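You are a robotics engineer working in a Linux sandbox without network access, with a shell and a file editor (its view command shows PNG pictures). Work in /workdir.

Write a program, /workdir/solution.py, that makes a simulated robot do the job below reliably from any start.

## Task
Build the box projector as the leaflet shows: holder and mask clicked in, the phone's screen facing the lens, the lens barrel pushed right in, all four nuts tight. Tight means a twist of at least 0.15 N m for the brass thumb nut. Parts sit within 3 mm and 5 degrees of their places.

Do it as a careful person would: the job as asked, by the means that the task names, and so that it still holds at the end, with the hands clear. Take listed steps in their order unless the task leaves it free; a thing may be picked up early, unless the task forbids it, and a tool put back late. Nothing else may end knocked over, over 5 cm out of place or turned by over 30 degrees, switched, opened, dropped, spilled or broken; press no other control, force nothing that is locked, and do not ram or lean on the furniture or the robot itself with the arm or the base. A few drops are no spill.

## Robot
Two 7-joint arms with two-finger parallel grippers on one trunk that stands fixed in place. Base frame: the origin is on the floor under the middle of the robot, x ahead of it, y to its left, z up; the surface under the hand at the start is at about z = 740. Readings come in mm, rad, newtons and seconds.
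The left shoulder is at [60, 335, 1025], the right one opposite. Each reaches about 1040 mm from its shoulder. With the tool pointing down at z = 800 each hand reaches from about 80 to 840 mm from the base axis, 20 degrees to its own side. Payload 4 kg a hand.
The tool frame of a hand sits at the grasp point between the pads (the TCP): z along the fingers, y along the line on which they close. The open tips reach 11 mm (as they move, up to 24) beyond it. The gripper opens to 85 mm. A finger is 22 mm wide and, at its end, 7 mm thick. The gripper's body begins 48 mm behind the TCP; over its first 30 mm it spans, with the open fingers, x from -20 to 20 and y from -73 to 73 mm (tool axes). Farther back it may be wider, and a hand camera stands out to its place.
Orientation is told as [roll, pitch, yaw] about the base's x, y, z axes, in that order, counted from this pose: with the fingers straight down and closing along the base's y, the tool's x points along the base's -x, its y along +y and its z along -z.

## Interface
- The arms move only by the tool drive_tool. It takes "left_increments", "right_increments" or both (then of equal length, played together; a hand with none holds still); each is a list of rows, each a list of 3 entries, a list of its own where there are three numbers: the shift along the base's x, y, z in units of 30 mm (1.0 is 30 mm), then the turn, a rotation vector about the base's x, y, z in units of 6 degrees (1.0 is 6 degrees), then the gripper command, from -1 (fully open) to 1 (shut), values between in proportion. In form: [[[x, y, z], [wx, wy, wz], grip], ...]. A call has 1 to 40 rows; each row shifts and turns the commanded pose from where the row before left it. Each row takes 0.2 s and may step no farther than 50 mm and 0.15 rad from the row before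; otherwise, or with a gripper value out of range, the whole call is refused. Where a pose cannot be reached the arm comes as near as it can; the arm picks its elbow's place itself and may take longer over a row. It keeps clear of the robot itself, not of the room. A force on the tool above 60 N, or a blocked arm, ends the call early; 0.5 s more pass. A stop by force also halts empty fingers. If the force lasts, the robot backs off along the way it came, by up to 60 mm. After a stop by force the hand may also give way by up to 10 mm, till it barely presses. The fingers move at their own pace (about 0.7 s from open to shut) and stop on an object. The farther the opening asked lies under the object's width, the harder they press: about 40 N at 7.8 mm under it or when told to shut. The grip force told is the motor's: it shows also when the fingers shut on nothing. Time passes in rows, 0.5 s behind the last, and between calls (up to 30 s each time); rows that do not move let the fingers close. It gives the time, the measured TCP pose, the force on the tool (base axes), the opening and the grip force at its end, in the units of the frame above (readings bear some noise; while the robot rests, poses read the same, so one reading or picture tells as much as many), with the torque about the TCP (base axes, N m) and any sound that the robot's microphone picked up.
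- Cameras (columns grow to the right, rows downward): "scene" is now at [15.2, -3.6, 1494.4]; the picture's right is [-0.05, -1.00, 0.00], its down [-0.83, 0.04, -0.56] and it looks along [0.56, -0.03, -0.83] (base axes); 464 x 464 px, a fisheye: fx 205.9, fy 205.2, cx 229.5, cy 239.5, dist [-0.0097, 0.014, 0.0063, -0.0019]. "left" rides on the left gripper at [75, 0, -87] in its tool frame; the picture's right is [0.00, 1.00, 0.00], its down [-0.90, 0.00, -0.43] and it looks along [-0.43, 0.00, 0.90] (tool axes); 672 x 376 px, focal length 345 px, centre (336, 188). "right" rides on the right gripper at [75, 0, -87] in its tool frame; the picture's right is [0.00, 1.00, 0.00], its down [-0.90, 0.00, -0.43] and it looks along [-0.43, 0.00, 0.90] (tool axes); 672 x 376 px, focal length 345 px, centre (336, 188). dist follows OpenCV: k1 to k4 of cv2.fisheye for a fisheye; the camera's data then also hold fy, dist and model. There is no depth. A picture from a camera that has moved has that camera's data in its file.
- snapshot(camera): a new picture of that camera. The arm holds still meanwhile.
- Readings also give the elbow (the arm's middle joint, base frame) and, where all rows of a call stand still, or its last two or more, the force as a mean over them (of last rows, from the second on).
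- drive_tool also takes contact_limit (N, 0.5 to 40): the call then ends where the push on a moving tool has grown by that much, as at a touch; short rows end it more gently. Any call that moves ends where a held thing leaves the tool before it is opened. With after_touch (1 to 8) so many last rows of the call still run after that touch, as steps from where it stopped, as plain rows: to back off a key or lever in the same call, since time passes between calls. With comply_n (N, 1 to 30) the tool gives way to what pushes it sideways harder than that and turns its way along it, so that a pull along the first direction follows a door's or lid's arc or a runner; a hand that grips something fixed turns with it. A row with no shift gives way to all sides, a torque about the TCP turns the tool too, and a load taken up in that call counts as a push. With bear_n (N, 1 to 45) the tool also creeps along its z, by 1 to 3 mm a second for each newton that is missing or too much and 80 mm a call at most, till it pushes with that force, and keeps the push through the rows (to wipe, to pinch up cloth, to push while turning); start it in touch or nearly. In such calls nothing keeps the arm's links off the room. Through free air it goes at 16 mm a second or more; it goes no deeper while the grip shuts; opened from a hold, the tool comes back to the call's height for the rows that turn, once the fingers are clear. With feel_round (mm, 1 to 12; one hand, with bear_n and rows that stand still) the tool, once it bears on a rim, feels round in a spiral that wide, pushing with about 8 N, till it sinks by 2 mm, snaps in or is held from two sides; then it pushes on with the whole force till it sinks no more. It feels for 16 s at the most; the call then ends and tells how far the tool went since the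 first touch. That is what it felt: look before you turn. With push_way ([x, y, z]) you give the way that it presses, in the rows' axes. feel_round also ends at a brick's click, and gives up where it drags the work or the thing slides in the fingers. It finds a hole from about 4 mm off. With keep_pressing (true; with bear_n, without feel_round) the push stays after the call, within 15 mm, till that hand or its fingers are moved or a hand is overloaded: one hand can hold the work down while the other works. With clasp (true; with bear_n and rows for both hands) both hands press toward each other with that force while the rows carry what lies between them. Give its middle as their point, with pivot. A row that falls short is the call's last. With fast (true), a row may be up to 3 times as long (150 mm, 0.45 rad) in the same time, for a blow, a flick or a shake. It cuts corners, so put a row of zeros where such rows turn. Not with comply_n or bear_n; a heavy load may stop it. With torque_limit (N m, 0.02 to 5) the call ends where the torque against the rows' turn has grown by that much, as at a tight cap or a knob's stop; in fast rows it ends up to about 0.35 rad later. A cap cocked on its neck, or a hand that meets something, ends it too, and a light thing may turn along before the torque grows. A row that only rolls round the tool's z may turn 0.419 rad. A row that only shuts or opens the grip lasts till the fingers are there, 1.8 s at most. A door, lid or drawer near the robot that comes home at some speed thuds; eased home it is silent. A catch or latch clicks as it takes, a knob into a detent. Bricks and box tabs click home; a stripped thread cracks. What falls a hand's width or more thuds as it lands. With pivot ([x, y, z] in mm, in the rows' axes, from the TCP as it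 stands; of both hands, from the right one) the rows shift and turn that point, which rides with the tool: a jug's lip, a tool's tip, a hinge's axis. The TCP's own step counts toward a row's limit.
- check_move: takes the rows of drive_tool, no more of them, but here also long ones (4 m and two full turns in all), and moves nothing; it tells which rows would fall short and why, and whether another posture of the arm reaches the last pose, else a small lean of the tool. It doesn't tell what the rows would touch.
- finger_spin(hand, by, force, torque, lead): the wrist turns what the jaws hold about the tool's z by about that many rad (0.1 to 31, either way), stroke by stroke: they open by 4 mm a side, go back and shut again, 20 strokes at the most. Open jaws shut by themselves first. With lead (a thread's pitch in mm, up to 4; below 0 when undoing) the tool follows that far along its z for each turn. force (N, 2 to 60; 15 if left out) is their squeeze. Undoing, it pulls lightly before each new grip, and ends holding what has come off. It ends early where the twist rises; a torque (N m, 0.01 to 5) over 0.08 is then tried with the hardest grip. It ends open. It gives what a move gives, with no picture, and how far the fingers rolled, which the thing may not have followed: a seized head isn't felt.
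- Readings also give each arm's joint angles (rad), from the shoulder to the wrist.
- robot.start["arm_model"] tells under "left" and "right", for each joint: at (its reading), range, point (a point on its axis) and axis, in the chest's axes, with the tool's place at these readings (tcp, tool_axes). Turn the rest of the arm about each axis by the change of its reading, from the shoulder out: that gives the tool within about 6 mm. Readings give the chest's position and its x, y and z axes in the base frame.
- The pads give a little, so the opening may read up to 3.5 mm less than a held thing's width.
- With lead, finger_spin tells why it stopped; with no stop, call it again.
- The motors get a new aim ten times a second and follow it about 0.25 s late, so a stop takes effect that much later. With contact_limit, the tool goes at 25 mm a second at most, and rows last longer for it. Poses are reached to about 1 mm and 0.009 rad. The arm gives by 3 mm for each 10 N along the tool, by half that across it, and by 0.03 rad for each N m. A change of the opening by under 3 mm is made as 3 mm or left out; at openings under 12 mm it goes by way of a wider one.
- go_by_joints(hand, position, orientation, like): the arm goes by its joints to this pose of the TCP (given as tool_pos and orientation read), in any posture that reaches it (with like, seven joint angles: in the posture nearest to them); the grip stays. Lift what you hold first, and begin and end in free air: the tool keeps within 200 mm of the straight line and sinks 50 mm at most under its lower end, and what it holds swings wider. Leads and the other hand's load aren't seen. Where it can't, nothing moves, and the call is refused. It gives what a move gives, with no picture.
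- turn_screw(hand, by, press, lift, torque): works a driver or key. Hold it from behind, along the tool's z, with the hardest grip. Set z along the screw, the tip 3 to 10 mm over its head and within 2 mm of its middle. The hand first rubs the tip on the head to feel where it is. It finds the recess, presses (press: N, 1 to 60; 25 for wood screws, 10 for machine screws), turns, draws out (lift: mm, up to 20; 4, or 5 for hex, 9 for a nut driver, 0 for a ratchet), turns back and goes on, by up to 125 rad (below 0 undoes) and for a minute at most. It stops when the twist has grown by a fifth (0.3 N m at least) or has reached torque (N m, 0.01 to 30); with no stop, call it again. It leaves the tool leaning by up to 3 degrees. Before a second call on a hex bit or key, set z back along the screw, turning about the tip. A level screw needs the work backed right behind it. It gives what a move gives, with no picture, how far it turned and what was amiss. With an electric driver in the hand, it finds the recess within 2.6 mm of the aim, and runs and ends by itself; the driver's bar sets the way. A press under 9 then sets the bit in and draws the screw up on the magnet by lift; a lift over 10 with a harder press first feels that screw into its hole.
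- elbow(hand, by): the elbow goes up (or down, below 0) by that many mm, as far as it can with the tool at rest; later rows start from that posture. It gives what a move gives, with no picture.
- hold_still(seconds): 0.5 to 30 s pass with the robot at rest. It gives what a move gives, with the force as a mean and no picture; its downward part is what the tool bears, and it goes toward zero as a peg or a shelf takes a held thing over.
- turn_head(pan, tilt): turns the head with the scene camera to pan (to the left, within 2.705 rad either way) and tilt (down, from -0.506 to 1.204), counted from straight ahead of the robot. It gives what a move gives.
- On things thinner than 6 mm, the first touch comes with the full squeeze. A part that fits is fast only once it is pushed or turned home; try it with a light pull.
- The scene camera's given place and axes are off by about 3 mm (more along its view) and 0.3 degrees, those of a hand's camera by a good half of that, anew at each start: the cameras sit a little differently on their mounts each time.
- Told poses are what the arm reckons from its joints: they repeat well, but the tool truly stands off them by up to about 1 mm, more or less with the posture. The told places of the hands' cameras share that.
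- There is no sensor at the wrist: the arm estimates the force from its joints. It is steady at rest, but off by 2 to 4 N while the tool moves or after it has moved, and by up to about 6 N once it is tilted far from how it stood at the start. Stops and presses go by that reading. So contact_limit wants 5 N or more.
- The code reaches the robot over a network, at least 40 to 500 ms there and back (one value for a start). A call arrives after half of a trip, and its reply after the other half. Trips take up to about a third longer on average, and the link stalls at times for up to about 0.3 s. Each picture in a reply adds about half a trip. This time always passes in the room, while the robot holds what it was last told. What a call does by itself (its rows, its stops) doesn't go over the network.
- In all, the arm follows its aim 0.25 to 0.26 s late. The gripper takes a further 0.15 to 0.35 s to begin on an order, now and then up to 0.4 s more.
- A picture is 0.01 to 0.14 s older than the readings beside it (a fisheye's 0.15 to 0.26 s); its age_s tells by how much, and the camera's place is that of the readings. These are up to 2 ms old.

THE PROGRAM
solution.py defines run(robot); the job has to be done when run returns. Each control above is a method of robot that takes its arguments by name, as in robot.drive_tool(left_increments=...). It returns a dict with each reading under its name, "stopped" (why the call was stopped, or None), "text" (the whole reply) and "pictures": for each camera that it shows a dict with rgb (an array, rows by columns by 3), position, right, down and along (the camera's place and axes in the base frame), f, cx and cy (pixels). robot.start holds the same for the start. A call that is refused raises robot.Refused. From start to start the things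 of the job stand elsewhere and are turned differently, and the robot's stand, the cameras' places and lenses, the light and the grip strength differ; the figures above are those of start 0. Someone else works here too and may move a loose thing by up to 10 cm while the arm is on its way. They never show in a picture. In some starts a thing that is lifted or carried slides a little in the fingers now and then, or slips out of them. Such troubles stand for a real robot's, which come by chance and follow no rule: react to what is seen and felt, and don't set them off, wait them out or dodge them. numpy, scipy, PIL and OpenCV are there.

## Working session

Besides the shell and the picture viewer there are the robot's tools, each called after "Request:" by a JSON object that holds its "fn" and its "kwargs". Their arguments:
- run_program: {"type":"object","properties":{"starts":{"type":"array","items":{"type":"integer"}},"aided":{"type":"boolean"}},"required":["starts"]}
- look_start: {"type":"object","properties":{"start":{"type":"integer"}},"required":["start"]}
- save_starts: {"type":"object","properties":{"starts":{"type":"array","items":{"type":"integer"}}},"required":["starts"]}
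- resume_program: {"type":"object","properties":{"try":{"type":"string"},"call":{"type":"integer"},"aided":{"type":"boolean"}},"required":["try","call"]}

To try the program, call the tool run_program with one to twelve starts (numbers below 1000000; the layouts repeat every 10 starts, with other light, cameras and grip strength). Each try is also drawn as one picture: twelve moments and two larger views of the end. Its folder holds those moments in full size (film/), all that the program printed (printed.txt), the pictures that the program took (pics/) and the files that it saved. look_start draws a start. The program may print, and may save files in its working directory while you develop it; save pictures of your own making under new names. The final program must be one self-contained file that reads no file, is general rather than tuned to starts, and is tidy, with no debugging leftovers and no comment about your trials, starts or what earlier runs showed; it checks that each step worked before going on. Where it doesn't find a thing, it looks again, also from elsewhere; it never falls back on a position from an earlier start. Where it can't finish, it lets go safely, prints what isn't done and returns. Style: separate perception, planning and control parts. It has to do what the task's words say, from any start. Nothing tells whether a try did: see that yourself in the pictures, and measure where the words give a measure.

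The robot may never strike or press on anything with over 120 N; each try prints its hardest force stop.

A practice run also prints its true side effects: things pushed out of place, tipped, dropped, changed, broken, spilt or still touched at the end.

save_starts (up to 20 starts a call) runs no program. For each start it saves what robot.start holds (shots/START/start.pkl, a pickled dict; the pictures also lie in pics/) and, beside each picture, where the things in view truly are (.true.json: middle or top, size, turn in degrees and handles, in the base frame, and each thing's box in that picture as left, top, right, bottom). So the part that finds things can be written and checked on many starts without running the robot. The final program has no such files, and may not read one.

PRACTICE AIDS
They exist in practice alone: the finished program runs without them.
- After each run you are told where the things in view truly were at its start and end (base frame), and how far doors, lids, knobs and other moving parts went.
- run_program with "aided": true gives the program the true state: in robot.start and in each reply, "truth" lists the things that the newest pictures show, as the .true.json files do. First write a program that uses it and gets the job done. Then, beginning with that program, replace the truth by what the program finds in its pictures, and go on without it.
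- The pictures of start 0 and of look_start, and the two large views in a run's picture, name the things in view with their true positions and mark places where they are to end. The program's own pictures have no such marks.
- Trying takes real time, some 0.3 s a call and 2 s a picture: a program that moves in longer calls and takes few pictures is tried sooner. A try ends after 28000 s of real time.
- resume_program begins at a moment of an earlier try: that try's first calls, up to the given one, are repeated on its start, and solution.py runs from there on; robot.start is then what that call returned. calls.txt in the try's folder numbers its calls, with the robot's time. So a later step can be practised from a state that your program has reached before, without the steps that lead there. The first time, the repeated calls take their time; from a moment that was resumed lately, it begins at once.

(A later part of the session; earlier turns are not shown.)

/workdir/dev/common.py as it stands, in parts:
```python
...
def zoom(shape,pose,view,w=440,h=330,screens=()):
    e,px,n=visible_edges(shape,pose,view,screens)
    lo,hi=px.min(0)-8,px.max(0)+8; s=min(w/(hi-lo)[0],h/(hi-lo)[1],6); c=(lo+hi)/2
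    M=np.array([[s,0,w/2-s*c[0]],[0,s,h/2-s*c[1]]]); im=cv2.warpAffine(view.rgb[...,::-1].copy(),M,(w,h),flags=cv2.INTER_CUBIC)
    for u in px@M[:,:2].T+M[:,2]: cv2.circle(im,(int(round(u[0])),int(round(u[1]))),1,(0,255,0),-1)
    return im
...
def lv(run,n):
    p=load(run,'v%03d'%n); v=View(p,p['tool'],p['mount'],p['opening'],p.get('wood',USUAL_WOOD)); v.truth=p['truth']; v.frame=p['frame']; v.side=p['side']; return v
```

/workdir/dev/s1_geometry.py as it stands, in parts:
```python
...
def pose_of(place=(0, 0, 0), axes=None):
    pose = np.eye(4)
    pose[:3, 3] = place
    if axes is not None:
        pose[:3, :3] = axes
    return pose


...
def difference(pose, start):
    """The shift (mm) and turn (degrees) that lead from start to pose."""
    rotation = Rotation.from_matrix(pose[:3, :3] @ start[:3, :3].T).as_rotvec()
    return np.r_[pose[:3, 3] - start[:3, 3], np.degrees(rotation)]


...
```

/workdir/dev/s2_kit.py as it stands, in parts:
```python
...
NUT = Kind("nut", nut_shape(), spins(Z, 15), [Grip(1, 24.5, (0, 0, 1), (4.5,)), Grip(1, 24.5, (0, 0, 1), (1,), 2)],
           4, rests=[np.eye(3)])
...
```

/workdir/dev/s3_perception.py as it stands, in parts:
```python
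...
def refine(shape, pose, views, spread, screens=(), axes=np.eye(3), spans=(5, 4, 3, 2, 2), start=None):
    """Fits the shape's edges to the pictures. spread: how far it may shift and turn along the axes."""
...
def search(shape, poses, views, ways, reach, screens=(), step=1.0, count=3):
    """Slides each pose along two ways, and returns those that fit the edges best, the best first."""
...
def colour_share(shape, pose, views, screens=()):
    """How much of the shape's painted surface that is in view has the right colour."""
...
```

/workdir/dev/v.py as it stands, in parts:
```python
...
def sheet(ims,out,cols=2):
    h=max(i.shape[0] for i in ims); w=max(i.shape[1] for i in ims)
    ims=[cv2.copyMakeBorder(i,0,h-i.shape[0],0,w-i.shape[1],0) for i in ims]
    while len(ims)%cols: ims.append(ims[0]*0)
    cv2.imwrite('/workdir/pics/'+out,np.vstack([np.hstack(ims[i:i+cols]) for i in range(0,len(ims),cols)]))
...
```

```bash
cd /workdir/dev; ./lg 016 117 655 770 | grep -E 'look|approach' | cut -c1-100 | grep -B1 approach; ./lg 016 110 785 941 | grep -E 'look|approach' | cut -c1-100 | grep -B1 approach; ./lg 016 113 595 765 | grep -E 'look|approach' | cut -c1-150 | grep -B1 approach; cat t_v.py t_d.py
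```

```text
[659 1417 2647 303] . look l v193
[659 1417 2648 304] approach nut [0.35 -0.13 0.11 -0.24 -0.14 -45.17] q 0.22 80 TRUE-fit [0.7 -0. 0.
--
[682 1472 2680 307] . look l v199
[682 1472 2681 307] approach nut [0.24 -0.08 0.31 -0.37 -0.13 -0.13] q 0.19 81 TRUE-fit [0.5 -0.2 -0
--
[705 1527 2713 310] . look l v205
[705 1527 2713 311] approach nut [0.12 -0.3 0.43 -0.24 0. -0.09] q 0.38 81 TRUE-fit [0.7 0. -0.2] ya
--
[745 1608 2759 314] . look l v216
[745 1608 2759 315] approach nut [0.24 -0.2 0.28 -0.35 -0.24 0.1] q 0.19 81 TRUE-fit [0.6 -0.1 -0.] 
--
[768 1658 2787 318] . look l v222
[768 1658 2788 318] approach nut [0.73 0.28 4.68 -1.83 26.71 -12.62] q 0.76 38 TRUE-fit [0.5 -0.4 -4
[789 1431 2762 328] . look l v254
[789 1431 2762 328] approach nut [-0.7 -1.76 -1. -6.13 2.86 -0.02] q 0.81 77 TRUE-fit [30.7 -42.1 1.
[796 1446 2771 330] . look l v255
[796 1446 2771 330] approach nut [-1.55 -0.22 -3.59 -2.75 -0.8 0.] q 0.97 51 TRUE-fit [2.5 -0.6 4.] 
[799 1450 2773 330] . look l v256
[799 1450 2774 330] approach nut [-1.17 -0.35 -2.48 -2.64 -0.81 0.41] q 0.89 98 TRUE-fit [2.1 -0.5 2
--
[832 1569 2957 332] . look l v267
[832 1569 2957 332] approach nut [-1.16 -0.64 -1.22 0.15 0.4 0.07] q 0.94 81 TRUE-fit [2.1 -0.5 1.7]
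[835 1574 2960 332] . look l v268
[835 1574 2960 332] approach nut [-1.22 -0.73 -1.34 0.23 0.77 0.2] q 0.91 162 TRUE-fit [2.2 -0.4 1.8
--
[868 1651 3019 334] . look l v275
[868 1651 3019 334] approach nut [-0.58 0.35 -1.22 0.06 0.41 -0.23] q 0.96 81 TRUE-fit [0.9 -1.1 1.5
[871 1655 3022 334] . look l v276
[871 1655 3022 334] approach nut [-0.73 0.37 -1.03 0.12 0.72 -0.42] q 0.87 162 TRUE-fit [1.1 -1.1 1.
--
[904 1786 3284 336] . look l v287
[904 1786 3284 336] approach nut [1.79 1.44 0.23 7.57 -5.9 0.19] q 0.91 82 TRUE-fit [79.9 -58.5 97.4
[911 1806 3305 337] . look l v288
[911 1806 3305 337] approach nut [-1.6 -0.7 -0.13 -1.84 6.21 0.04] q 0.94 81 TRUE-fit [81.5 -57.8 97
[918 1820 3323 338] . look l v289
[918 1820 3324 338] approach nut [0.81 -1.78 -0.28 -8.45 0.02 44.63] q 0.85 67 TRUE-fit [80.7 -56.1 
[925 1841 3341 339] . look l v290
[925 1841 3341 339] approach nut [-0.85 3.33 -0.54 15.07 6.31 -0.38] q 0.94 67 TRUE-fit [81.5 -59.4 
[932 1863 3364 339] . look l v291
[932 1863 3364 339] approach nut [1.5 -2.17 3.11 -12.8 -11.77 0.11] q 0.78 83 TRUE-fit [80. -57.2 95
[939 1883 3380 340] . look l v292
[939 1883 3380 340] approach nut [-1.37 1.63 -3.16 9.08 9.78 -0.13] q 0.93 68 TRUE-fit [81.4 -58.9 9
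[598 1206 2820 702] . look l v176
[598 1206 2821 703] approach nut [-0.42 -0.39 1.76 -4.26 2.34 -0.01] q 0.75 81 TRUE-fit [1.3 0.3 -1.3] yaw 90.0 tilt 0
[601 1210 2823 703] . look l v177
[601 1210 2824 704] approach nut [-0.66 -0.58 0.81 -3.68 2.72 -22.91] q 0.72 161 TRUE-fit [1.6 0.5 -0.3] yaw 90.0 tilt 0
[608 1225 2835 707] . look l v178
[608 1225 2835 707] approach nut [-1.47 -1.27 -1.52 -4.66 2.89 -0.03] q 0.93 72 TRUE-fit [2.4 1.1 2.1] yaw -90.0 tilt 0
[611 1229 2837 707] . look l v179
[611 1229 2837 707] approach nut [-1.46 -1.28 -1.32 -4.55 2.49 3.45] q 0.85 139 TRUE-fit [2.4 1.1 1.9] yaw -90.0 tilt 0
[618 1243 2847 709] . look l v180
[618 1243 2847 709] approach nut [-0.66 -0.71 0.68 -3.97 3.14 -0.01] q 0.87 80 TRUE-fit [1.8 0.5 0.1] yaw -147.0 tilt 0
[621 1247 2849 709] . look l v181
[621 1247 2850 709] approach nut [-0.74 -0.99 0.22 -3.65 3.12 -2.24] q 0.79 161 TRUE-fit [1.8 0.8 0.6] yaw -147.0 tilt 0
--
[706 1355 2980 717] . look l v210
[706 1355 2980 717] approach nut [2.3 -2.75 -2.36 -17.34 -19. -29.68] q 0.79 77 TRUE-fit [-1.5 2.4 2.1] yaw -146.0 tilt 0
[714 1377 2993 719] . look l v211
[714 1377 2993 719] approach nut [1.22 0.73 -0.28 6.51 0.59 -0.02] q 0.87 81 TRUE-fit [-0. -1.1 0.6] yaw 139.0 tilt 0
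[721 1397 3003 720] . look l v212
[721 1397 3003 721] approach nut [1.32 -0.37 -0.49 -3.68 -10.61 -44.44] q 0.73 81 TRUE-fit [0.2 0.8 0.2] yaw 90.0 tilt 0
[728 1412 3011 722] . look l v213
[728 1412 3012 723] approach nut [0.72 -2.02 4.08 -21.31 -6.45 -14.73] q 0.79 86 TRUE-fit [-0.7 1. -3.5] yaw 139.0 tilt 0
[735 1431 3023 724] . look l v214
[735 1431 3024 725] approach nut [-0.88 0.63 2.46 16.92 2.39 -44.15] q 0.75 88 TRUE-fit [0.1 0.3 -6.] yaw 139.0 tilt 0
[742 1450 3034 726] . look l v215
[742 1450 3034 726] approach nut [-0.79 -1.12 -4.22 -20.21 9.7 1.04] q 0.80 88 TRUE-fit [0.9 1.4 -1.8] yaw 139.0 tilt 0
[749 1468 3046 727] . look l v216
[749 1468 3046 727] approach nut [-1.31 1.85 -3.57 9.09 8.14 -0.29] q 1.00 60 TRUE-fit [1.5 -1. 3.8] yaw 90.0 tilt 0
[756 1490 3060 728] . look l v217
[756 1490 3060 728] approach nut [2.59 0.84 1.44 1.67 -7.84 0.39] q 0.78 81 TRUE-fit [-0.2 0.3 0.5] yaw -90.0 tilt 0
[763 1510 3075 729] . look l v218
[763 1510 3075 730] approach nut [-1.61 1.2 -3.14 5.28 7.32 0.07] q 1.00 61 TRUE-fit [1.4 -0.9 3.6] yaw -90.0 tilt 0
import sys; from common import *
run=sys.argv[1]; ns=[int(a) for a in sys.argv[2:]]
sheet([bgr(load(run,'v%03d'%n)) for n in ns],'v.png',2)
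for n in ns[:1]:
    for t in load(run,'v%03d'%n)['truth'] or []: print(t['name'],t['centre'],t['yaw'],t['tilt'])
from common import *
import common,time,sys
common.note=lambda *a:print(*a)
for run in sys.argv[1:]:
    vs=[lv(run,n) for n in range(11,21)]; w=vs[-1].wood
    fx=[Solid(BASE.boxes,np.eye(4)),*fixtures()]
    for k in (LID,HOLDER,NUT,POST):
        t0=time.time(); out=detect(k,k.count,vs,fx,box((-620, 620), (-380, 215), 0)); fx+=[Solid(k.shape.boxes,p) for p in out]; print(time.time()-t0)
```

```bash
cd /workdir/dev; cat > t_n.py <<'E'
from common import *
items=[('016_start117',193,(-250,-18.8,-5)),('016_start117',222,(-146.2,23.1,-5)),('016_start110',254,(-178,127.9,-5)),('016_start110',255,(-149,84.8,-5)),('016_start113',176,(-229.9,64.1,-5)),('016_start113',178,(-178.1,-18.8,-5))]
ims=[]
for run,n,p in items:
    v=lv(run,n); pose=pose_of(p)
    f=refine(NUT.shape,pose,[v],(3,3,.3,.3,.3,5),spans=(4,3,2,2))
    print(run,n,difference(f.pose,pose),f.quality,colour_share(NUT.shape,f.pose,[v]),v.wood)
    ims.append(zoom(NUT.shape,f.pose,v))
sheet(ims,'v.png',3)
E
python t_n.py
```

```text
016_start117 193 [ 0.27 -0.1   0.03 -0.41 -0.17  0.05] 0.8551637530326843 0.14858530445882046 [193. 162. 124.]
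016_start117 222 [ 0.4   0.23 -0.29  0.02 -0.24  0.02] 0.37920787930488586 0.6257419253873449 [193. 162. 124.]
016_start110 254 [-0.19 -0.41  0.32 -0.53  0.3  -0.02] 0.6936971545219421 0.9640428748857578 [182. 160. 136.]
016_start110 255 [-0.09 -0.12 -0.75 -0.49 -0.33  0.08] 0.7120450735092163 0.8497272778601084 [182. 160. 136.]
016_start113 176 [-0.34 -0.3   0.55 -0.46  0.37 -0.05] 0.6185144186019897 0.9532496404485504 [199.5 169.  139. ]
016_start113 178 [-0.44 -0.82  0.11 -0.14  0.04  0.  ] 0.8134639263153076 0.5843860908091486 [199.5 169.  139. ]
```

View /workdir/pics/v.png

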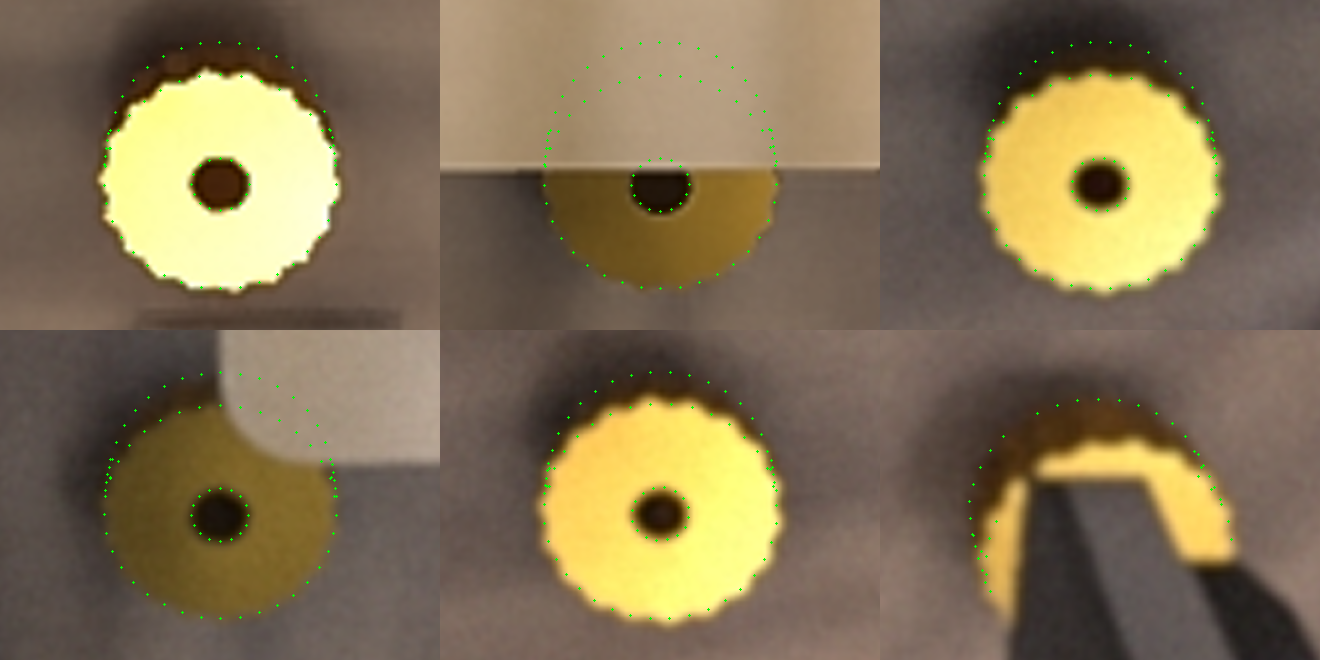

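```bash
cd /workdir/dev; for s in 114 115 116 119; do echo "== $s"; ./lg 016 $s | grep -E 'finge|spun' | tail -22 | cut -c1-330 | sed 's/ q \[[^]]*\]//; s/{.by.*0}//' | tail -14; done
```

```text
== 114
[880 1502 2948 384] . finge l  [630.4, -41.7, 877.3] F [-0.8, -0.1, -0.8] T [-0.05, -0.22, 0.12] o 37.1 ['fingers rolled: 15.882', 'strokes: 6']
[883 1503 2950 384] spun 15.882 False [0.1 -0.75 2.88 0.43 0.19 0.12] q 0.79 tool [98.49 69.61 114.69] TRUE-fit [-0.1 0.7 0.1] yaw 21.0 tilt 0
[916 1620 3156 386] . finge l  [630.0, 155.3, 876.5] F [-0.4, 0.2, 0.1] T [-0.16, -0.14, 0.09] o 37.1 ['fingers rolled: 15.882', 'strokes: 6']
[919 1622 3161 386] spun 15.882 False [0.55 0.73 1.85 0.44 -0.41 0.36] q 0.85 tool [-98.31 69.65 114.41] TRUE-fit [-0.5 -0.7 1.2] yaw -161.0 tilt 0
[952 1733 3406 388] . finge l  [489.6, -41.0, 875.5] F [-2.1, -0.7, -1.1] T [-0.08, -0.53, 0.1] o 36.4 ['fingers rolled: 13.788', 'strokes: 5']
[955 1734 3410 389] spun 13.788 False [0.13 0.45 2.47 0.37 0.82 0.23] q 0.74 tool [97.9 -69.81 113.07] TRUE-fit [-0.1 -1.4 0.5] yaw 140.0 tilt 0
[1014 1908 3708 394] . finge l  [489.6, 154.0, 877.4] F [-0.8, 0.6, 0.0] T [-0.16, -0.19, 0.12] o 37.4 ['fingers rolled: 15.359', 'strokes: 6']
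[1017 1910 3711 395] spun 15.359 False [0.4 0.23 2.67 0.46 -0.67 0.13] q 0.71 tool [-96.79 -69.66 115.32] TRUE-fit [-0.4 -0.2 0.3] yaw 154.0 tilt 0
[1019 1970 3845 395] . finge l  [489.5, 155.0, 875.6] F [-0.5, 0.2, -1.9] T [0.01, -0.06, 0.07] o 37.4 ['fingers rolled: 12.566', 'strokes: 5']
[1022 1972 3848 395] spun 12.566 False [0.52 0.13 0.45 0.1 0.02 0.] q 0.75 tool [-97.35 -70.14 113.42] TRUE-fit [-1.5 -0.1 0.6] yaw 154.0 tilt 0
[1024 2023 3961 395] . finge l  [489.6, 154.8, 872.7] F [-0.9, 1.3, 0.3] T [-0.29, -0.31, 0.06] o 37.1 ['fingers rolled: 6.51', 'strokes: 5', 'stopped: the twist at the wrist rose to the torque asked for']
[1027 2024 3964 395] spun 6.51 True [0.19 -0.39 -1.57 0.04 -0.12 0.] q 0.75 tool [-97.15 -70.14 110.52] TRUE-fit [-0.2 -0.6 1.6] yaw 140.0 tilt 0
[1029 2038 3986 395] . finge l  [489.3, 155.3, 874.3] F [-0.7, 1.1, -0.1] T [-0.19, -0.2, 0.06] o 36.4 ['fingers rolled: 0.035', 'strokes: 2', 'stopped: the twist at the wrist rose to the torque asked for']
[1032 2040 3989 396] spun 0.035 True [0.15 -0.32 -1.36 -0.25 0.14 -0.] q 0.75 tool [-97.65 -70.34 112.13] TRUE-fit [-0.2 0.3 1.4] yaw 138.0 tilt 0
== 115
[644 1323 2446 284] . finge l  [679.6, 57.6, 876.3] F [0.5, 0.7, -1.2] T [-0.13, 0.26, 0.06] o 37.1 ['fingers rolled: 15.708', 'strokes: 6']
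[647 1324 2449 284] spun 15.708 False [0.11 -0.29 2.84 0.02 0.26 -0.08] q 0.83 tool [98.11 69.72 114.71] TRUE-fit [-0.1 1.3 0.2] yaw -27.0 tilt 0
[681 1449 2610 289] . finge l  [679.3, 253.1, 876.2] F [0.2, 0.8, 0.0] T [-0.15, 0.33, -0.03] o 38.1 ['fingers rolled: 15.882', 'strokes: 6']
[684 1450 2613 290] spun 15.882 False [-0.16 0.1 1.82 -0.7 -0.1 -0.08] q 0.85 tool [-97.96 69.23 114.38] TRUE-fit [0.2 0.9 1.2] yaw 142.0 tilt 0
[719 1578 2771 293] . finge l  [540.0, 57.2, 875.0] F [0.0, 1.2, -0.2] T [-0.25, 0.21, 0.09] o 38.1 ['fingers rolled: 15.184', 'strokes: 6']
[722 1580 2774 293] spun 15.184 False [-0.08 0.33 2.59 0.22 1.32 -0.41] q 0.71 tool [97.87 -69.51 113.61] TRUE-fit [0.1 -1.3 0.4] yaw 105.0 tilt 0
[776 1751 2956 298] . finge l  [539.2, 253.4, 877.6] F [-1.3, 0.6, -0.8] T [0.01, -0.2, -0.07] o 37.8 ['fingers rolled: 16.057', 'strokes: 6']
[779 1752 2959 299] spun 16.057 False [0.4 0.68 2.03 0.13 0.47 -0.01] q 0.81 tool [-97.96 -69.51 116.] TRUE-fit [-0.4 -1.7 1.] yaw -68.0 tilt 0
[781 1826 3092 299] . finge l  [539.3, 253.7, 873.0] F [0.2, -0.1, 0.2] T [-0.03, 0.04, -0.26] o 38.1 ['fingers rolled: 15.708', 'strokes: 6']
[784 1828 3095 299] spun 15.708 False [0.36 0.63 -0.27 0.32 0.3 0.] q 0.80 tool [-97.83 -69.23 111.56] TRUE-fit [-0.4 -1.6 0.3] yaw 112.0 tilt 0
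[786 1857 3185 299] . finge l  [539.3, 253.7, 872.9] F [0.5, 0.1, 0.3] T [-0.07, 0.1, -0.14] o 37.1 ['fingers rolled: 2.496', 'strokes: 3', 'stopped: the twist at the wrist rose to the torque asked for']
[789 1858 3189 299] spun 2.496 True [-0.33 0.83 -0.99 0.09 -0.15 0.] q 0.80 tool [-98.04 -69.62 111.46] TRUE-fit [0.3 -1.8 1.] yaw -38.0 tilt 0
[791 1891 3259 299] . finge l  [539.0, 253.7, 873.4] F [0.4, 1.2, 0.4] T [-0.22, 0.06, -0.04] o 36.5 ['fingers rolled: 0.995', 'strokes: 4', 'stopped: the twist at the wrist rose to the torque asked for']
[794 1893 3262 299] spun 0.995 True [0.07 0.29 -0.3 -0.38 -0.2 0.] q 0.86 tool [-98.04 -69.92 111.96] TRUE-fit [-0.1 -1.3 0.3] yaw -40.0 tilt 0
== 116
[777 2037 3789 310] . finge l  [537.2, 103.3, 875.1] F [1.2, 0.3, -1.2] T [-0.01, 0.36, 0.07] o 37.5 ['fingers rolled: 6.161', 'strokes: 8', 'stopped: the twist at the wrist rose to the torque asked for']
[780 2039 3793 310] spun 6.161 True [-0.2 0.21 -0.85 0.7 0.08 0.] q 0.70 tool [-98.06 -70.12 113.15] TRUE-fit [0.2 138.8 3.8] yaw 179.0 tilt 0
[782 2077 3873 310] . finge l  [537.6, 103.0, 874.0] F [0.2, 0.9, -2.0] T [0.07, 0.11, 0.12] o 37.5 ['fingers rolled: 3.019', 'strokes: 5', 'stopped: the twist at the wrist rose to the torque asked for']
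[785 2079 3876 311] spun 3.019 True [-0.51 0.28 -1.01 0.48 0.07 0.] q 0.68 tool [-97.86 -69.73 112.05] TRUE-fit [0.5 138.7 4.] yaw 179.0 tilt 0
[787 2145 4004 311] . finge l  [537.4, 104.2, 875.2] F [-0.1, 0.1, -0.7] T [0.06, -0.05, 0.1] o 37.2 ['fingers rolled: 9.076', 'strokes: 7']
[790 2147 4008 311] spun 9.076 False [0.1 -0.23 -0.27 -0.63 0.52 0.] q 0.81 tool [-98.35 -70.34 113.36] TRUE-fit [-0.1 140.2 3.3] yaw 179.0 tilt 0
[792 2232 4161 311] . finge l  [537.8, 103.4, 874.3] F [-0.2, 1.3, -0.5] T [-0.22, 0.04, 0.16] o 36.3 ['fingers rolled: 6.859', 'strokes: 8']
[795 2234 4164 311] spun 6.859 False [0.66 0.23 -0.32 -0.04 -0.48 0.] q 0.77 tool [-97.55 -69.94 112.56] TRUE-fit [-0.7 139.8 3.3] yaw 179.0 tilt 0
[817 2314 4292 314] . finge l  [538.1, 103.0, 872.7] F [-0.4, -0.3, -0.5] T [0.09, -0.07, 0.0] o 37.5 ['fingers rolled: 2.862', 'strokes: 5', 'stopped: the twist at the wrist rose to the torque asked for']
[820 2316 4295 314] spun 2.862 True [0.12 0.35 -1.04 0.32 0.87 0.1] q 0.66 tool [-97.15 -69.64 110.86] TRUE-fit [-0.1 -0.3 1.] yaw -113.0 tilt 0
[822 2388 4376 314] . finge l  [538.1, 103.5, 875.0] F [1.1, -0.1, -2.0] T [0.09, 0.22, 0.04] o 37.5 ['fingers rolled: 6.842', 'strokes: 8', 'stopped: the twist at the wrist rose to the torque asked for']
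[825 2389 4378 314] spun 6.842 True [-0.07 0.21 0.27 -0.08 0.5 0.] q 0.75 tool [-97.41 -69.69 113.29] TRUE-fit [0.1 -0.2 -0.3] yaw -114.0 tilt 0
[827 2406 4397 314] . finge l  [537.9, 104.1, 874.4] F [0.9, 0.3, -1.5] T [-0.07, 0.17, 0.06] o 36.3 ['fingers rolled: 0.541', 'strokes: 2', 'stopped: the twist at the wrist rose to the torque asked for']
[830 2408 4399 315] spun 0.541 True [0.17 -0.06 0.04 -0.32 0.14 0.] q 0.75 tool [-98.25 -69.95 112.66] TRUE-fit [-0.2 140.1 3.] yaw 179.0 tilt 0
== 119
[849 2550 4435 275] . finge l  [489.5, 103.3, 874.9] F [-0.5, -1.2, -1.2] T [0.13, 0.08, -0.05] o 37.6 ['fingers rolled: 5.061', 'strokes: 7', 'stopped: the twist at the wrist rose to the torque asked for']
[852 2552 4438 276] spun 5.061 True [-0.14 0.12 -0.32 -0.11 -0.65 0.] q 0.75 tool [-98.16 -69.53 113.19] TRUE-fit [0.1 139.9 3.3] yaw 126.0 tilt 0
[854 2630 4530 276] . finge l  [489.2, 103.1, 875.9] F [-1.3, -1.7, -0.1] T [0.52, -0.1, 0.06] o 36.7 ['fingers rolled: 7.871', 'strokes: 9', 'stopped: the twist at the wrist rose to the torque asked for']
[857 2631 4532 276] spun 7.871 True [-0.08 0.3 -0.32 -0.02 -0.27 0.] q 0.81 tool [-97.96 -69.83 114.19] TRUE-fit [0.1 139.7 3.3] yaw 126.0 tilt 0
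[859 2688 4603 276] . finge l  [489.7, 103.5, 875.4] F [-0.6, -1.9, -0.5] T [0.29, -0.04, -0.04] o 37.6 ['fingers rolled: 6.981', 'strokes: 7', 'stopped: the twist at the wrist rose to the torque asked for']
[862 2690 4606 276] spun 6.981 True [-0.25 0.16 -0.35 -0.04 -0.55 -0.] q 0.84 tool [-98.42 -69.65 113.68] TRUE-fit [0.3 0.8 0.3] yaw -155.0 tilt 0
[864 2741 4662 276] . finge l  [489.7, 102.4, 874.6] F [-0.3, -0.7, -0.2] T [0.13, -0.01, -0.02] o 37.6 ['fingers rolled: 4.957', 'strokes: 6', 'stopped: the twist at the wrist rose to the torque asked for']
[867 2742 4664 277] spun 4.957 True [-0.17 0.23 -0.35 -0.13 -0.5 0.] q 0.92 tool [-97.42 -69.65 112.88] TRUE-fit [0.2 139.8 3.3] yaw 126.0 tilt 0
[869 2789 4716 277] . finge l  [489.8, 103.4, 874.0] F [-0.3, -1.6, -0.1] T [0.43, 0.05, 0.04] o 37.6 ['fingers rolled: 6.877', 'strokes: 5', 'stopped: the twist at the wrist rose to the torque asked for']
[872 2790 4717 277] spun 6.877 True [-0.38 0.35 -0.38 0.13 0.02 0.] q 0.85 tool [-98.42 -69.55 112.28] TRUE-fit [0.4 0.6 0.4] yaw -156.0 tilt 0
[874 2841 4775 277] . finge l  [489.5, 103.1, 874.7] F [-0.4, -1.2, -1.0] T [0.21, -0.01, -0.04] o 37.6 ['fingers rolled: 4.346', 'strokes: 7', 'stopped: the twist at the wrist rose to the torque asked for']
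[877 2843 4777 277] spun 4.346 True [-0.15 0.18 -0.4 0.1 -0.55 -0.] q 0.82 tool [-98.25 -69.72 113.] TRUE-fit [0.2 -0.2 0.4] yaw -157.0 tilt 0
[879 2879 4816 277] . finge l  [489.4, 103.1, 873.7] F [-0.4, 0.2, 0.4] T [0.01, 0.05, 0.04] o 37.6 ['fingers rolled: 1.798', 'strokes: 5', 'stopped: the twist at the wrist rose to the torque asked for']
[882 2880 4818 277] spun 1.798 True [-0.29 0.21 -0.1 -0.6 -0.15 0.] q 0.81 tool [-98.25 -69.82 112.] TRUE-fit [0.3 140.8 3.1] yaw 126.0 tilt 0
```

```bash
cd /workdir/runs/016_start119; ls | grep -v '^v[0-9]' ; cat printed.txt | tail; grep -n finger_spin calls.txt | tail -30 | cut -c1-250; cd /workdir/dev; for s in 112 117 118 119; do echo "== $s"; ./lg 016 $s | grep -E 'finge|spun' | cut -c1-330 | sed 's/ q \[[^]]*\]//; s/{.by.*0}//; s/stopped: the twist at the wrist rose to the torque asked for/TIGHT/' | awk '/finge/{a=$0} /spun/{split(a,b,"]"); n=split($0,c," "); print b[2]"]", b[5], "yaw", c[n-2]}' | tail -12; done
```

```text
calls.txt
film
film.png
log.txt
pics
printed.txt
solution.py
Trying again: the nut does not get tight.
Trying again: the nut does not get tight.
Trying again: the nut does not get tight.
The projector is built.
612:612 1208.3 s finger_spin
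649:649 1336.8 s finger_spin
687:687 1459.2 s finger_spin
725:725 1579.6 s finger_spin
730:730 1654.8 s finger_spin
735:735 1695.0 s finger_spin
740:740 1774.6 s finger_spin
745:745 1843.0 s finger_spin
750:750 1885.9 s finger_spin
755:755 1924.8 s finger_spin
760:760 1988.1 s finger_spin
784:784 2036.4 s finger_spin
789:789 2078.6 s finger_spin
794:794 2118.4 s finger_spin
799:799 2148.1 s finger_spin
804:804 2225.7 s finger_spin
809:809 2258.2 s finger_spin
814:814 2325.3 s finger_spin
819:819 2380.6 s finger_spin
844:844 2494.6 s finger_spin
849:849 2550.2 s finger_spin
854:854 2629.5 s finger_spin
859:859 2688.2 s finger_spin
864:864 2740.8 s finger_spin
869:869 2789.0 s finger_spin
874:874 2841.2 s finger_spin
879:879 2879.0 s finger_spin
== 112
 . finge r  [630.7, -142.1, 876.0]  o 37.2 ['fingers rolled: 15.184', 'strokes: 6' yaw 0.0
 . finge l  [629.7, 53.6, 875.3]  o 37.9 ['fingers rolled: 15.882', 'strokes: 6' yaw 126.0
 . finge l  [489.4, -142.8, 875.5]  o 37.2 ['fingers rolled: 15.01', 'strokes: 6' yaw 115.0
 . finge l  [488.9, 53.2, 875.3]  o 37.9 ['fingers rolled: 15.184', 'strokes: 6' yaw 126.0
 . finge l  [488.5, 53.9, 875.1]  o 37.7 ['fingers rolled: 12.392', 'strokes: 5' yaw 126.0
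 . finge l  [488.6, 54.0, 871.8]  o 37.7 ['fingers rolled: 7.924', 'strokes: 6' yaw 126.0
 . finge l  [488.7, 54.2, 873.2]  o 36.5 ['fingers rolled: 0.035', 'strokes: 2', 'TIGHT' yaw 126.0
 . finge l  [488.8, 54.4, 874.4]  o 37.7 ['fingers rolled: 3.648', 'strokes: 7', 'TIGHT' yaw 126.0
 . finge l  [488.8, 54.4, 874.3]  o 37.2 ['fingers rolled: 5.899', 'strokes: 7' yaw 126.0
 . finge l  [488.9, 54.0, 875.1]  o 36.5 ['fingers rolled: 9.407', 'strokes: 7' yaw 126.0
 . finge l  [487.9, 54.5, 873.5]  o 37.7 ['fingers rolled: 4.311', 'strokes: 7', 'TIGHT' yaw 126.0
== 117
 . finge r  [680.8, -43.5, 875.8]  o 38.1 ['fingers rolled: 13.858', 'strokes: 6' yaw 21.0
 . finge l  [539.9, -42.2, 874.4]  o 38.1 ['fingers rolled: 15.184', 'strokes: 6' yaw 21.0
 . finge l  [540.5, 153.0, 876.3]  o 38.1 ['fingers rolled: 13.614', 'strokes: 5' yaw -79.0
 . finge l  [539.7, 153.9, 873.5]  o 38.1 ['fingers rolled: 15.708', 'strokes: 6' yaw 100.0
 . finge l  [540.3, 153.3, 871.9]  o 37.6 ['fingers rolled: 5.306', 'strokes: 4', 'TIGHT' yaw 173.0
 . finge l  [540.3, 153.9, 872.9]  o 37.6 ['fingers rolled: 6.056', 'strokes: 9' yaw 169.0
 . finge l  [540.7, 154.3, 873.0]  o 36.4 ['fingers rolled: 0.035', 'strokes: 2', 'TIGHT' yaw 169.0
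 . finge l  [539.9, 153.7, 874.7]  o 37.6 ['fingers rolled: 2.007', 'strokes: 4', 'TIGHT' yaw 168.0
 . finge l  [540.8, 153.1, 874.5]  o 37.6 ['fingers rolled: 3.473', 'strokes: 4', 'TIGHT' yaw 167.0
 . finge l  [540.0, 153.6, 873.7]  o 37.6 ['fingers rolled: 3.543', 'strokes: 4', 'TIGHT' yaw 166.0
 . finge l  [539.9, 153.3, 871.8]  o 37.6 ['fingers rolled: 0.035', 'strokes: 2', 'TIGHT' yaw 166.0
 . finge l  [540.2, 153.5, 872.7]  o 36.7 ['fingers rolled: 0.506', 'strokes: 2', 'TIGHT' yaw 166.0
== 118
 . finge l  [540.0, 252.9, 872.6]  o 36.8 ['fingers rolled: 3.107', 'strokes: 4', 'TIGHT' yaw 67.0
 . finge l  [540.8, 253.6, 873.8]  o 38.0 ['fingers rolled: 3.072', 'strokes: 4', 'TIGHT' yaw 68.0
 . finge l  [540.4, 253.4, 874.3]  o 37.6 ['fingers rolled: 8.866', 'strokes: 5' yaw 63.0
 . finge l  [539.0, 253.2, 873.8]  o 36.8 ['fingers rolled: 9.25', 'strokes: 7' yaw 60.0
 . finge l  [540.8, 254.2, 870.8]  o 37.2 ['fingers rolled: 4.363', 'strokes: 4', 'TIGHT' yaw 58.0
 . finge l  [540.7, 254.2, 874.4]  o 38.0 ['fingers rolled: 5.76', 'strokes: 5', 'stopped: it turns too hard, or the strokes slip, at about 0.28 N m' yaw 56.0
 . finge l  [540.7, 253.9, 874.2]  o 38.0 ['fingers rolled: 5.69', 'strokes: 6', 'TIGHT' yaw 54.0
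 . finge l  [540.3, 254.5, 874.1]  o 38.0 ['fingers rolled: 2.618', 'strokes: 4', 'TIGHT' yaw 55.0
 . finge l  [541.0, 254.0, 873.5]  o 38.0 ['fingers rolled: 3.927', 'strokes: 4', 'TIGHT' yaw 52.0
 . finge l  [540.8, 254.0, 873.5]  o 38.0 ['fingers rolled: 6.021', 'strokes: 5', 'TIGHT' yaw 51.0
 . finge l  [540.6, 253.8, 875.0]  o 38.0 ['fingers rolled: 6.615', 'strokes: 5', 'TIGHT' yaw 48.0
 . finge l  [540.4, 254.0, 875.7]  o 37.6 ['fingers rolled: 13.614', 'strokes: 5' yaw 44.0
== 119
 . finge l  [489.1, 103.5, 876.0]  o 37.6 ['fingers rolled: 9.285', 'strokes: 9', 'TIGHT' yaw 126.0
 . finge l  [489.2, 103.9, 874.6]  o 37.6 ['fingers rolled: 3.054', 'strokes: 4', 'TIGHT' yaw 126.0
 . finge l  [489.5, 103.0, 875.4]  o 37.6 ['fingers rolled: 7.156', 'strokes: 8', 'TIGHT' yaw 126.0
 . finge l  [489.8, 103.3, 875.3]  o 36.7 ['fingers rolled: 5.253', 'strokes: 7', 'TIGHT' yaw 126.0
 . finge l  [489.9, 103.1, 874.5]  o 37.6 ['fingers rolled: 8.325', 'strokes: 9' yaw 126.0
 . finge l  [489.5, 103.3, 874.9]  o 37.6 ['fingers rolled: 5.061', 'strokes: 7', 'TIGHT' yaw 126.0
 . finge l  [489.2, 103.1, 875.9]  o 36.7 ['fingers rolled: 7.871', 'strokes: 9', 'TIGHT' yaw 126.0
 . finge l  [489.7, 103.5, 875.4]  o 37.6 ['fingers rolled: 6.981', 'strokes: 7', 'TIGHT' yaw -155.0
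 . finge l  [489.7, 102.4, 874.6]  o 37.6 ['fingers rolled: 4.957', 'strokes: 6', 'TIGHT' yaw 126.0
 . finge l  [489.8, 103.4, 874.0]  o 37.6 ['fingers rolled: 6.877', 'strokes: 5', 'TIGHT' yaw -156.0
 . finge l  [489.5, 103.1, 874.7]  o 37.6 ['fingers rolled: 4.346', 'strokes: 7', 'TIGHT' yaw -157.0
 . finge l  [489.4, 103.1, 873.7]  o 37.6 ['fingers rolled: 1.798', 'strokes: 5', 'TIGHT' yaw 126.0
```

```bash
cd /workdir/dev; python - <<'E'
import glob,re,numpy as np
for f in sorted(glob.glob('/workdir/runs/01[456]*/log.txt')):
    k=0
    for l in open(f):
        if 'CARRY' in l: k=0
        m=re.search(r'sight (.*) slid \[(.*?)\]',l)
        if m:
            v=np.array(m[2].split(),float); k+=1
            if np.linalg.norm(v[:3])>3.2 or np.linalg.norm(v[3:])>4.5: print(f[14:26],l.split(']')[0],m[1],k,v, re.search(r'q [\d.]+',l)[0])
E
./lg 016 118 360 420 | cut -c1-240 | sed 's/ q \[[^]]*\]//' | grep -v -E 'anchor|look' | head -40
```

```text
014_start102 [412 751 holder 1 [ 0.12 -0.64 -4.46 -7.24  0.26 -0.36] q 0.79
015_start103 [570 1104 nut 2 [-0.15  1.82  0.69  6.79 -0.01 -0.04] q 0.72
015_start103 [681 1651 nut 3 [-0.9   3.47 -4.59  2.7   0.7   0.01] q 0.67
015_start104 [86 273 holder 1 [ 0.02 -0.98 -3.69 -3.2  -0.06 -0.  ] q 0.79
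016_start110 [179 386 1562 258 phone 15 [ 0.06  3.07 -1.61  0.67  0.23  0.08] q 0.78
016_start110 [193 407 1614 263 phone 18 [ 0.11  1.9   0.59  5.27 -0.17 -0.12] q 0.78
016_start110 [335 595 1907 281 mask 1 [-0.25 -1.87 -2.87 -0.87  0.17 -0.06] q 0.72
016_start110 [663 1202 2546 314 lens panel 4 [-0.11 -1.56  3.26  1.12  0.22  0.09] q 0.81
016_start112 [1002 2366 4324 324 nut 1 [-2.73 -0.09 -3.39 -0.07  3.05 -0.03] q 0.75
016_start113 [632 1266 2869 710 nut 1 [ 0.4   1.27  1.43  6.03 -1.64  0.  ] q 0.76
016_start114 [314 545 1929 330 phone 1 [ 0.16  0.34 -4.85 -0.07 -0.13 -0.09] q 0.57
016_start115 [371 751 1787 219 blue panel 4 [ 3.98  0.15 -0.1   0.03 -0.75 -0.07] q 0.84
016_start115 [375 758 1799 220 blue panel 5 [-3.27 -0.1  -0.13 -0.26  0.72 -0.01] q 0.90
016_start116 [147 376 1477 247 mask 1 [-0.46 -0.89  6.13  1.    0.19 -0.33] q 0.77
016_start116 [151 385 1490 247 mask 2 [-0.29  0.5  -6.05 -1.11  0.17 -0.24] q 0.88
016_start116 [383 871 2061 273 blue panel 4 [  4.05   1.05   6.8    1.44 -13.61   0.3 ] q 0.91
016_start116 [465 1032 2217 281 lens panel 1 [-0.26  7.72 -2.22 -0.28  0.53 -0.09] q 0.73
016_start116 [469 1037 2225 282 lens panel 2 [-0.16 -7.99  0.62 -0.49  0.42  0.02] q 0.80
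016_start119 [369 745 1788 222 blue panel 4 [-3.4   0.   -0.12 -0.14  0.05 -0.06] q 0.69
016_start119 [373 751 1799 223 blue panel 5 [ 3.21  0.08  0.27  0.09 -0.06 -0.15] q 0.94
[361 792 2156 400] approach post [-0.34 0.47 1.12 0.36 -0.01 -0.11] q 0.93 318 TRUE-fit [0.1 -0.4 -0.7] yaw 94.0 tilt 90
[362 794 2157 400] . drive l {'contact_limit': 8.0} [481.4, 416.4, 768.3] F [2.3, 0.8, 0.4] T [-0.08, 0.16, 0.01] o 44.4 
[363 796 2158 400] . drive l [481.6, 416.3, 768.9] F [1.6, 0.7, 0.9] T [-0.01, -0.08, 0.02] o 20.0 
[364 797 2159 400] . drive l {'contact_limit': 20} [481.9, 416.4, 793.8] F [2.6, -0.5, -0.9] T [0.14, 0.16, -0.12] o 20.0 
[365 799 2160 400] . drive l [481.3, 416.8, 911.0] F [1.1, 0.3, 0.4] T [-0.11, 0.03, -0.01] o 20.0 
[366 802 2163 400] . go_by l dq 0.01 [458.7, 289.2, 993.9] F [1.2, 1.0, -0.3] T [-0.07, 0.2, -0.23] o 20.0 
[367 805 2166 400] . go_by l dq 0.06 [452.1, 182.9, 931.9] F [1.1, 0.1, 1.3] T [0.2, 0.29, -0.45] o 0.0 ['heard: thud, thud', 'stopped (left hand): the held thing left the tool; the commanded pose is
[367 805 2166 400] TROUBLE the arm was stopped on its way: stopped (left hand): the held thing left the tool; the commanded pose is now the measured one
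[369 808 2168 400] . drive l [452.2, 183.1, 931.8] F [1.2, 0.1, 1.4] T [0.22, 0.31, -0.46] o 44.4 
[370 809 2169 400] . drive l [452.2, 183.1, 931.7] F [1.3, 0.1, 1.2] T [0.22, 0.31, -0.46] o 84.8 
[371 814 2171 400] . go_by l dq 0.02 [353.0, 261.7, 999.6] F [-0.3, -1.5, 0.4] T [0.25, 0.09, 0.12] o 84.8 
[374 820 2174 400] . go_by l dq 0.03 [353.5, 81.9, 999.8] F [1.3, 0.8, 0.7] T [-0.19, 0.32, -0.07] o 84.8 
[377 823 2176 400] . go_by l dq 0.05 [453.6, 82.0, 999.6] F [1.8, -1.6, 0.0] T [0.08, 0.25, 0.16] o 84.8 
[380 828 2179 400] . go_by l dq 0.01 [452.7, 262.5, 999.7] F [0.7, -1.2, 1.9] T [0.19, 0.18, 0.07] o 84.8 
[383 838 2184 400] . go_by l dq 0.00 [388.9, 171.2, 962.0] F [0.1, 0.4, 0.0] T [-0.06, 0.11, -0.03] o 84.8 
[385 839 2202 413] detected post [-8.86 -259.85 -11.68] [0. 1. 0.] q 0.89 744
[385 839 2203 414] CARRY post right [-8.86 -259.85 -11.68] -> [0. -159.14 19.]
[386 858 2211 414] . go_by l dq 0.07 [380.2, 560.1, 1060.7] F [1.0, -0.6, 1.5] T [0.12, 0.08, -0.03] o 84.8 
[387 860 2211 414] . drive r [380.5, -560.9, 1060.0] F [-0.6, -0.9, 1.3] T [0.25, -0.16, 0.01] o 44.8 
[388 863 2213 414] . go_by r dq 0.01 [568.4, -240.5, 1014.0] F [-0.6, -1.4, 0.8] T [0.26, -0.35, -0.03] o 44.8 
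[389 866 2215 414] . go_by r dq 0.04 [375.5, 159.6, 900.9] F [0.1, -1.2, 0.1] T [0.24, -0.14, 0.02] o 44.8 
[390 869 2216 414] . drive r {'contact_limit': 10} [386.3, 176.8, 835.8] F [-0.1, -2.4, 2.1] T [0.41, -0.33, -0.16] o 44.8 
[392 871 2218 414] approach post [0.02 1.77 1.29 0.14 -0.11 0.02] q 0.87 160 TRUE-fit [0.8 -1.9 -0.6] yaw 110.0 tilt 90
[393 873 2218 414] . drive r {'contact_limit': 10} [381.8, 173.9, 797.3] F [1.3, -0.2, 2.8] T [0.12, -0.15, 0.06] o 44.8 
[395 875 2220 414] approach post [-0.07 1.85 1.37 0.19 -0.16 0.02] q 0.86 318 TRUE-fit [0.9 -2. -0.7] yaw 110.0 tilt 90
[396 877 2221 414] . drive r {'contact_limit': 8.0} [376.6, 173.3, 769.0] F [0.0, -0.3, 1.5] T [0.13, -0.26, 0.06] o 44.8 
[397 879 2222 414] . drive r [376.8, 173.4, 769.5] F [0.2, -0.5, 1.1] T [0.18, -0.17, 0.07] o 20.0 
[398 880 2223 414] . drive r {'contact_limit': 20} [375.8, 174.0, 793.8] F [0.0, -0.5, 0.6] T [0.18, -0.23, -0.04] o 20.0 
[399 882 2224 414] . drive r [364.9, 157.2, 911.2] F [-0.2, -1.7, -0.6] T [0.24, -0.06, -0.11] o 20.0 
[400 884 2226 414] . go_by r dq 0.03 [433.4, 109.6, 987.7] F [0.2, 0.2, 0.2] T [-0.02, -0.08, -0.07] o 20.0 
[401 887 2229 414] . go_by r dq 0.01 [478.1, 112.4, 980.8] F [1.4, -0.9, -0.3] T [0.21, -0.03, -0.16] o 20.0 
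[402 890 2231 414] . go_by r dq 0.06 [450.1, 139.4, 946.0] F [1.1, -0.4, 1.0] T [0.04, -0.03, -0.13] o 20.0 
[403 896 2235 414] . drive r {'contact_limit': 10} [450.0, 139.7, 821.8] F [0.6, -1.3, 1.7] T [-0.02, -0.08, -0.13] o 20.0 
[404 898 2237 414] . drive r {'contact_limit': 6} [450.4, 139.7, 812.6] F [-0.8, -1.4, 2.7] T [-0.04, -0.12, -0.21] o 20.0 ['stopped in row 10 (right hand): the force on the tool change']
[405 899 2238 414] . drive r [450.4, 139.6, 812.6] F [-0.6, -1.1, 2.1] T [-0.04, -0.12, -0.21] o 36.4 
[406 901 2239 414] . drive r [449.4, 83.5, 855.3] F [-0.3, 0.1, 0.0] T [0.13, -0.04, -0.25] o 36.4 
[406 901 2239 414] CARRY post left [1.39 -158.33 20.71] -> [-98. -70. 37.]
[407 903 2240 414] . drive r [448.7, 28.4, 898.3] F [0.3, 0.5, 1.0] T [0.07, 0.1, -0.32] o 36.4 
[408 905 2240 414] . drive r [449.5, 28.4, 898.2] F [-0.3, -1.4, 1.6] T [0.11, -0.09, -0.33] o 85.2 
[409 907 2242 415] . go_by r dq 0.04 [525.8, -350.8, 927.6] F [0.7, -0.5, 0.4] T [0.1, 0.2, -0.09] o 85.2 
```

```bash
cd /workdir/dev; cat > t_m.py <<'E'
from common import *
import sys
run=sys.argv[1]; ims=[]
for n in map(int,sys.argv[2:]):
    v=lv(run,n); c=v.colours
    m=np.zeros_like(v.rgb)
    for name,col in (('grey',(128,128,128)),('pale',(255,255,255)),('dark',(90,0,90)),('brown',(0,80,160)),('teal',(200,200,0)),('blue',(255,0,0)),('red',(0,0,255)),('brass',(0,255,255))): m[c[name]]=col
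    ims+=[v.rgb[...,::-1].copy(),m]
sheet(ims,'v.png',2)
E
python t_m.py 016_start113 11 13 16 20
```

```text
(no output)
```

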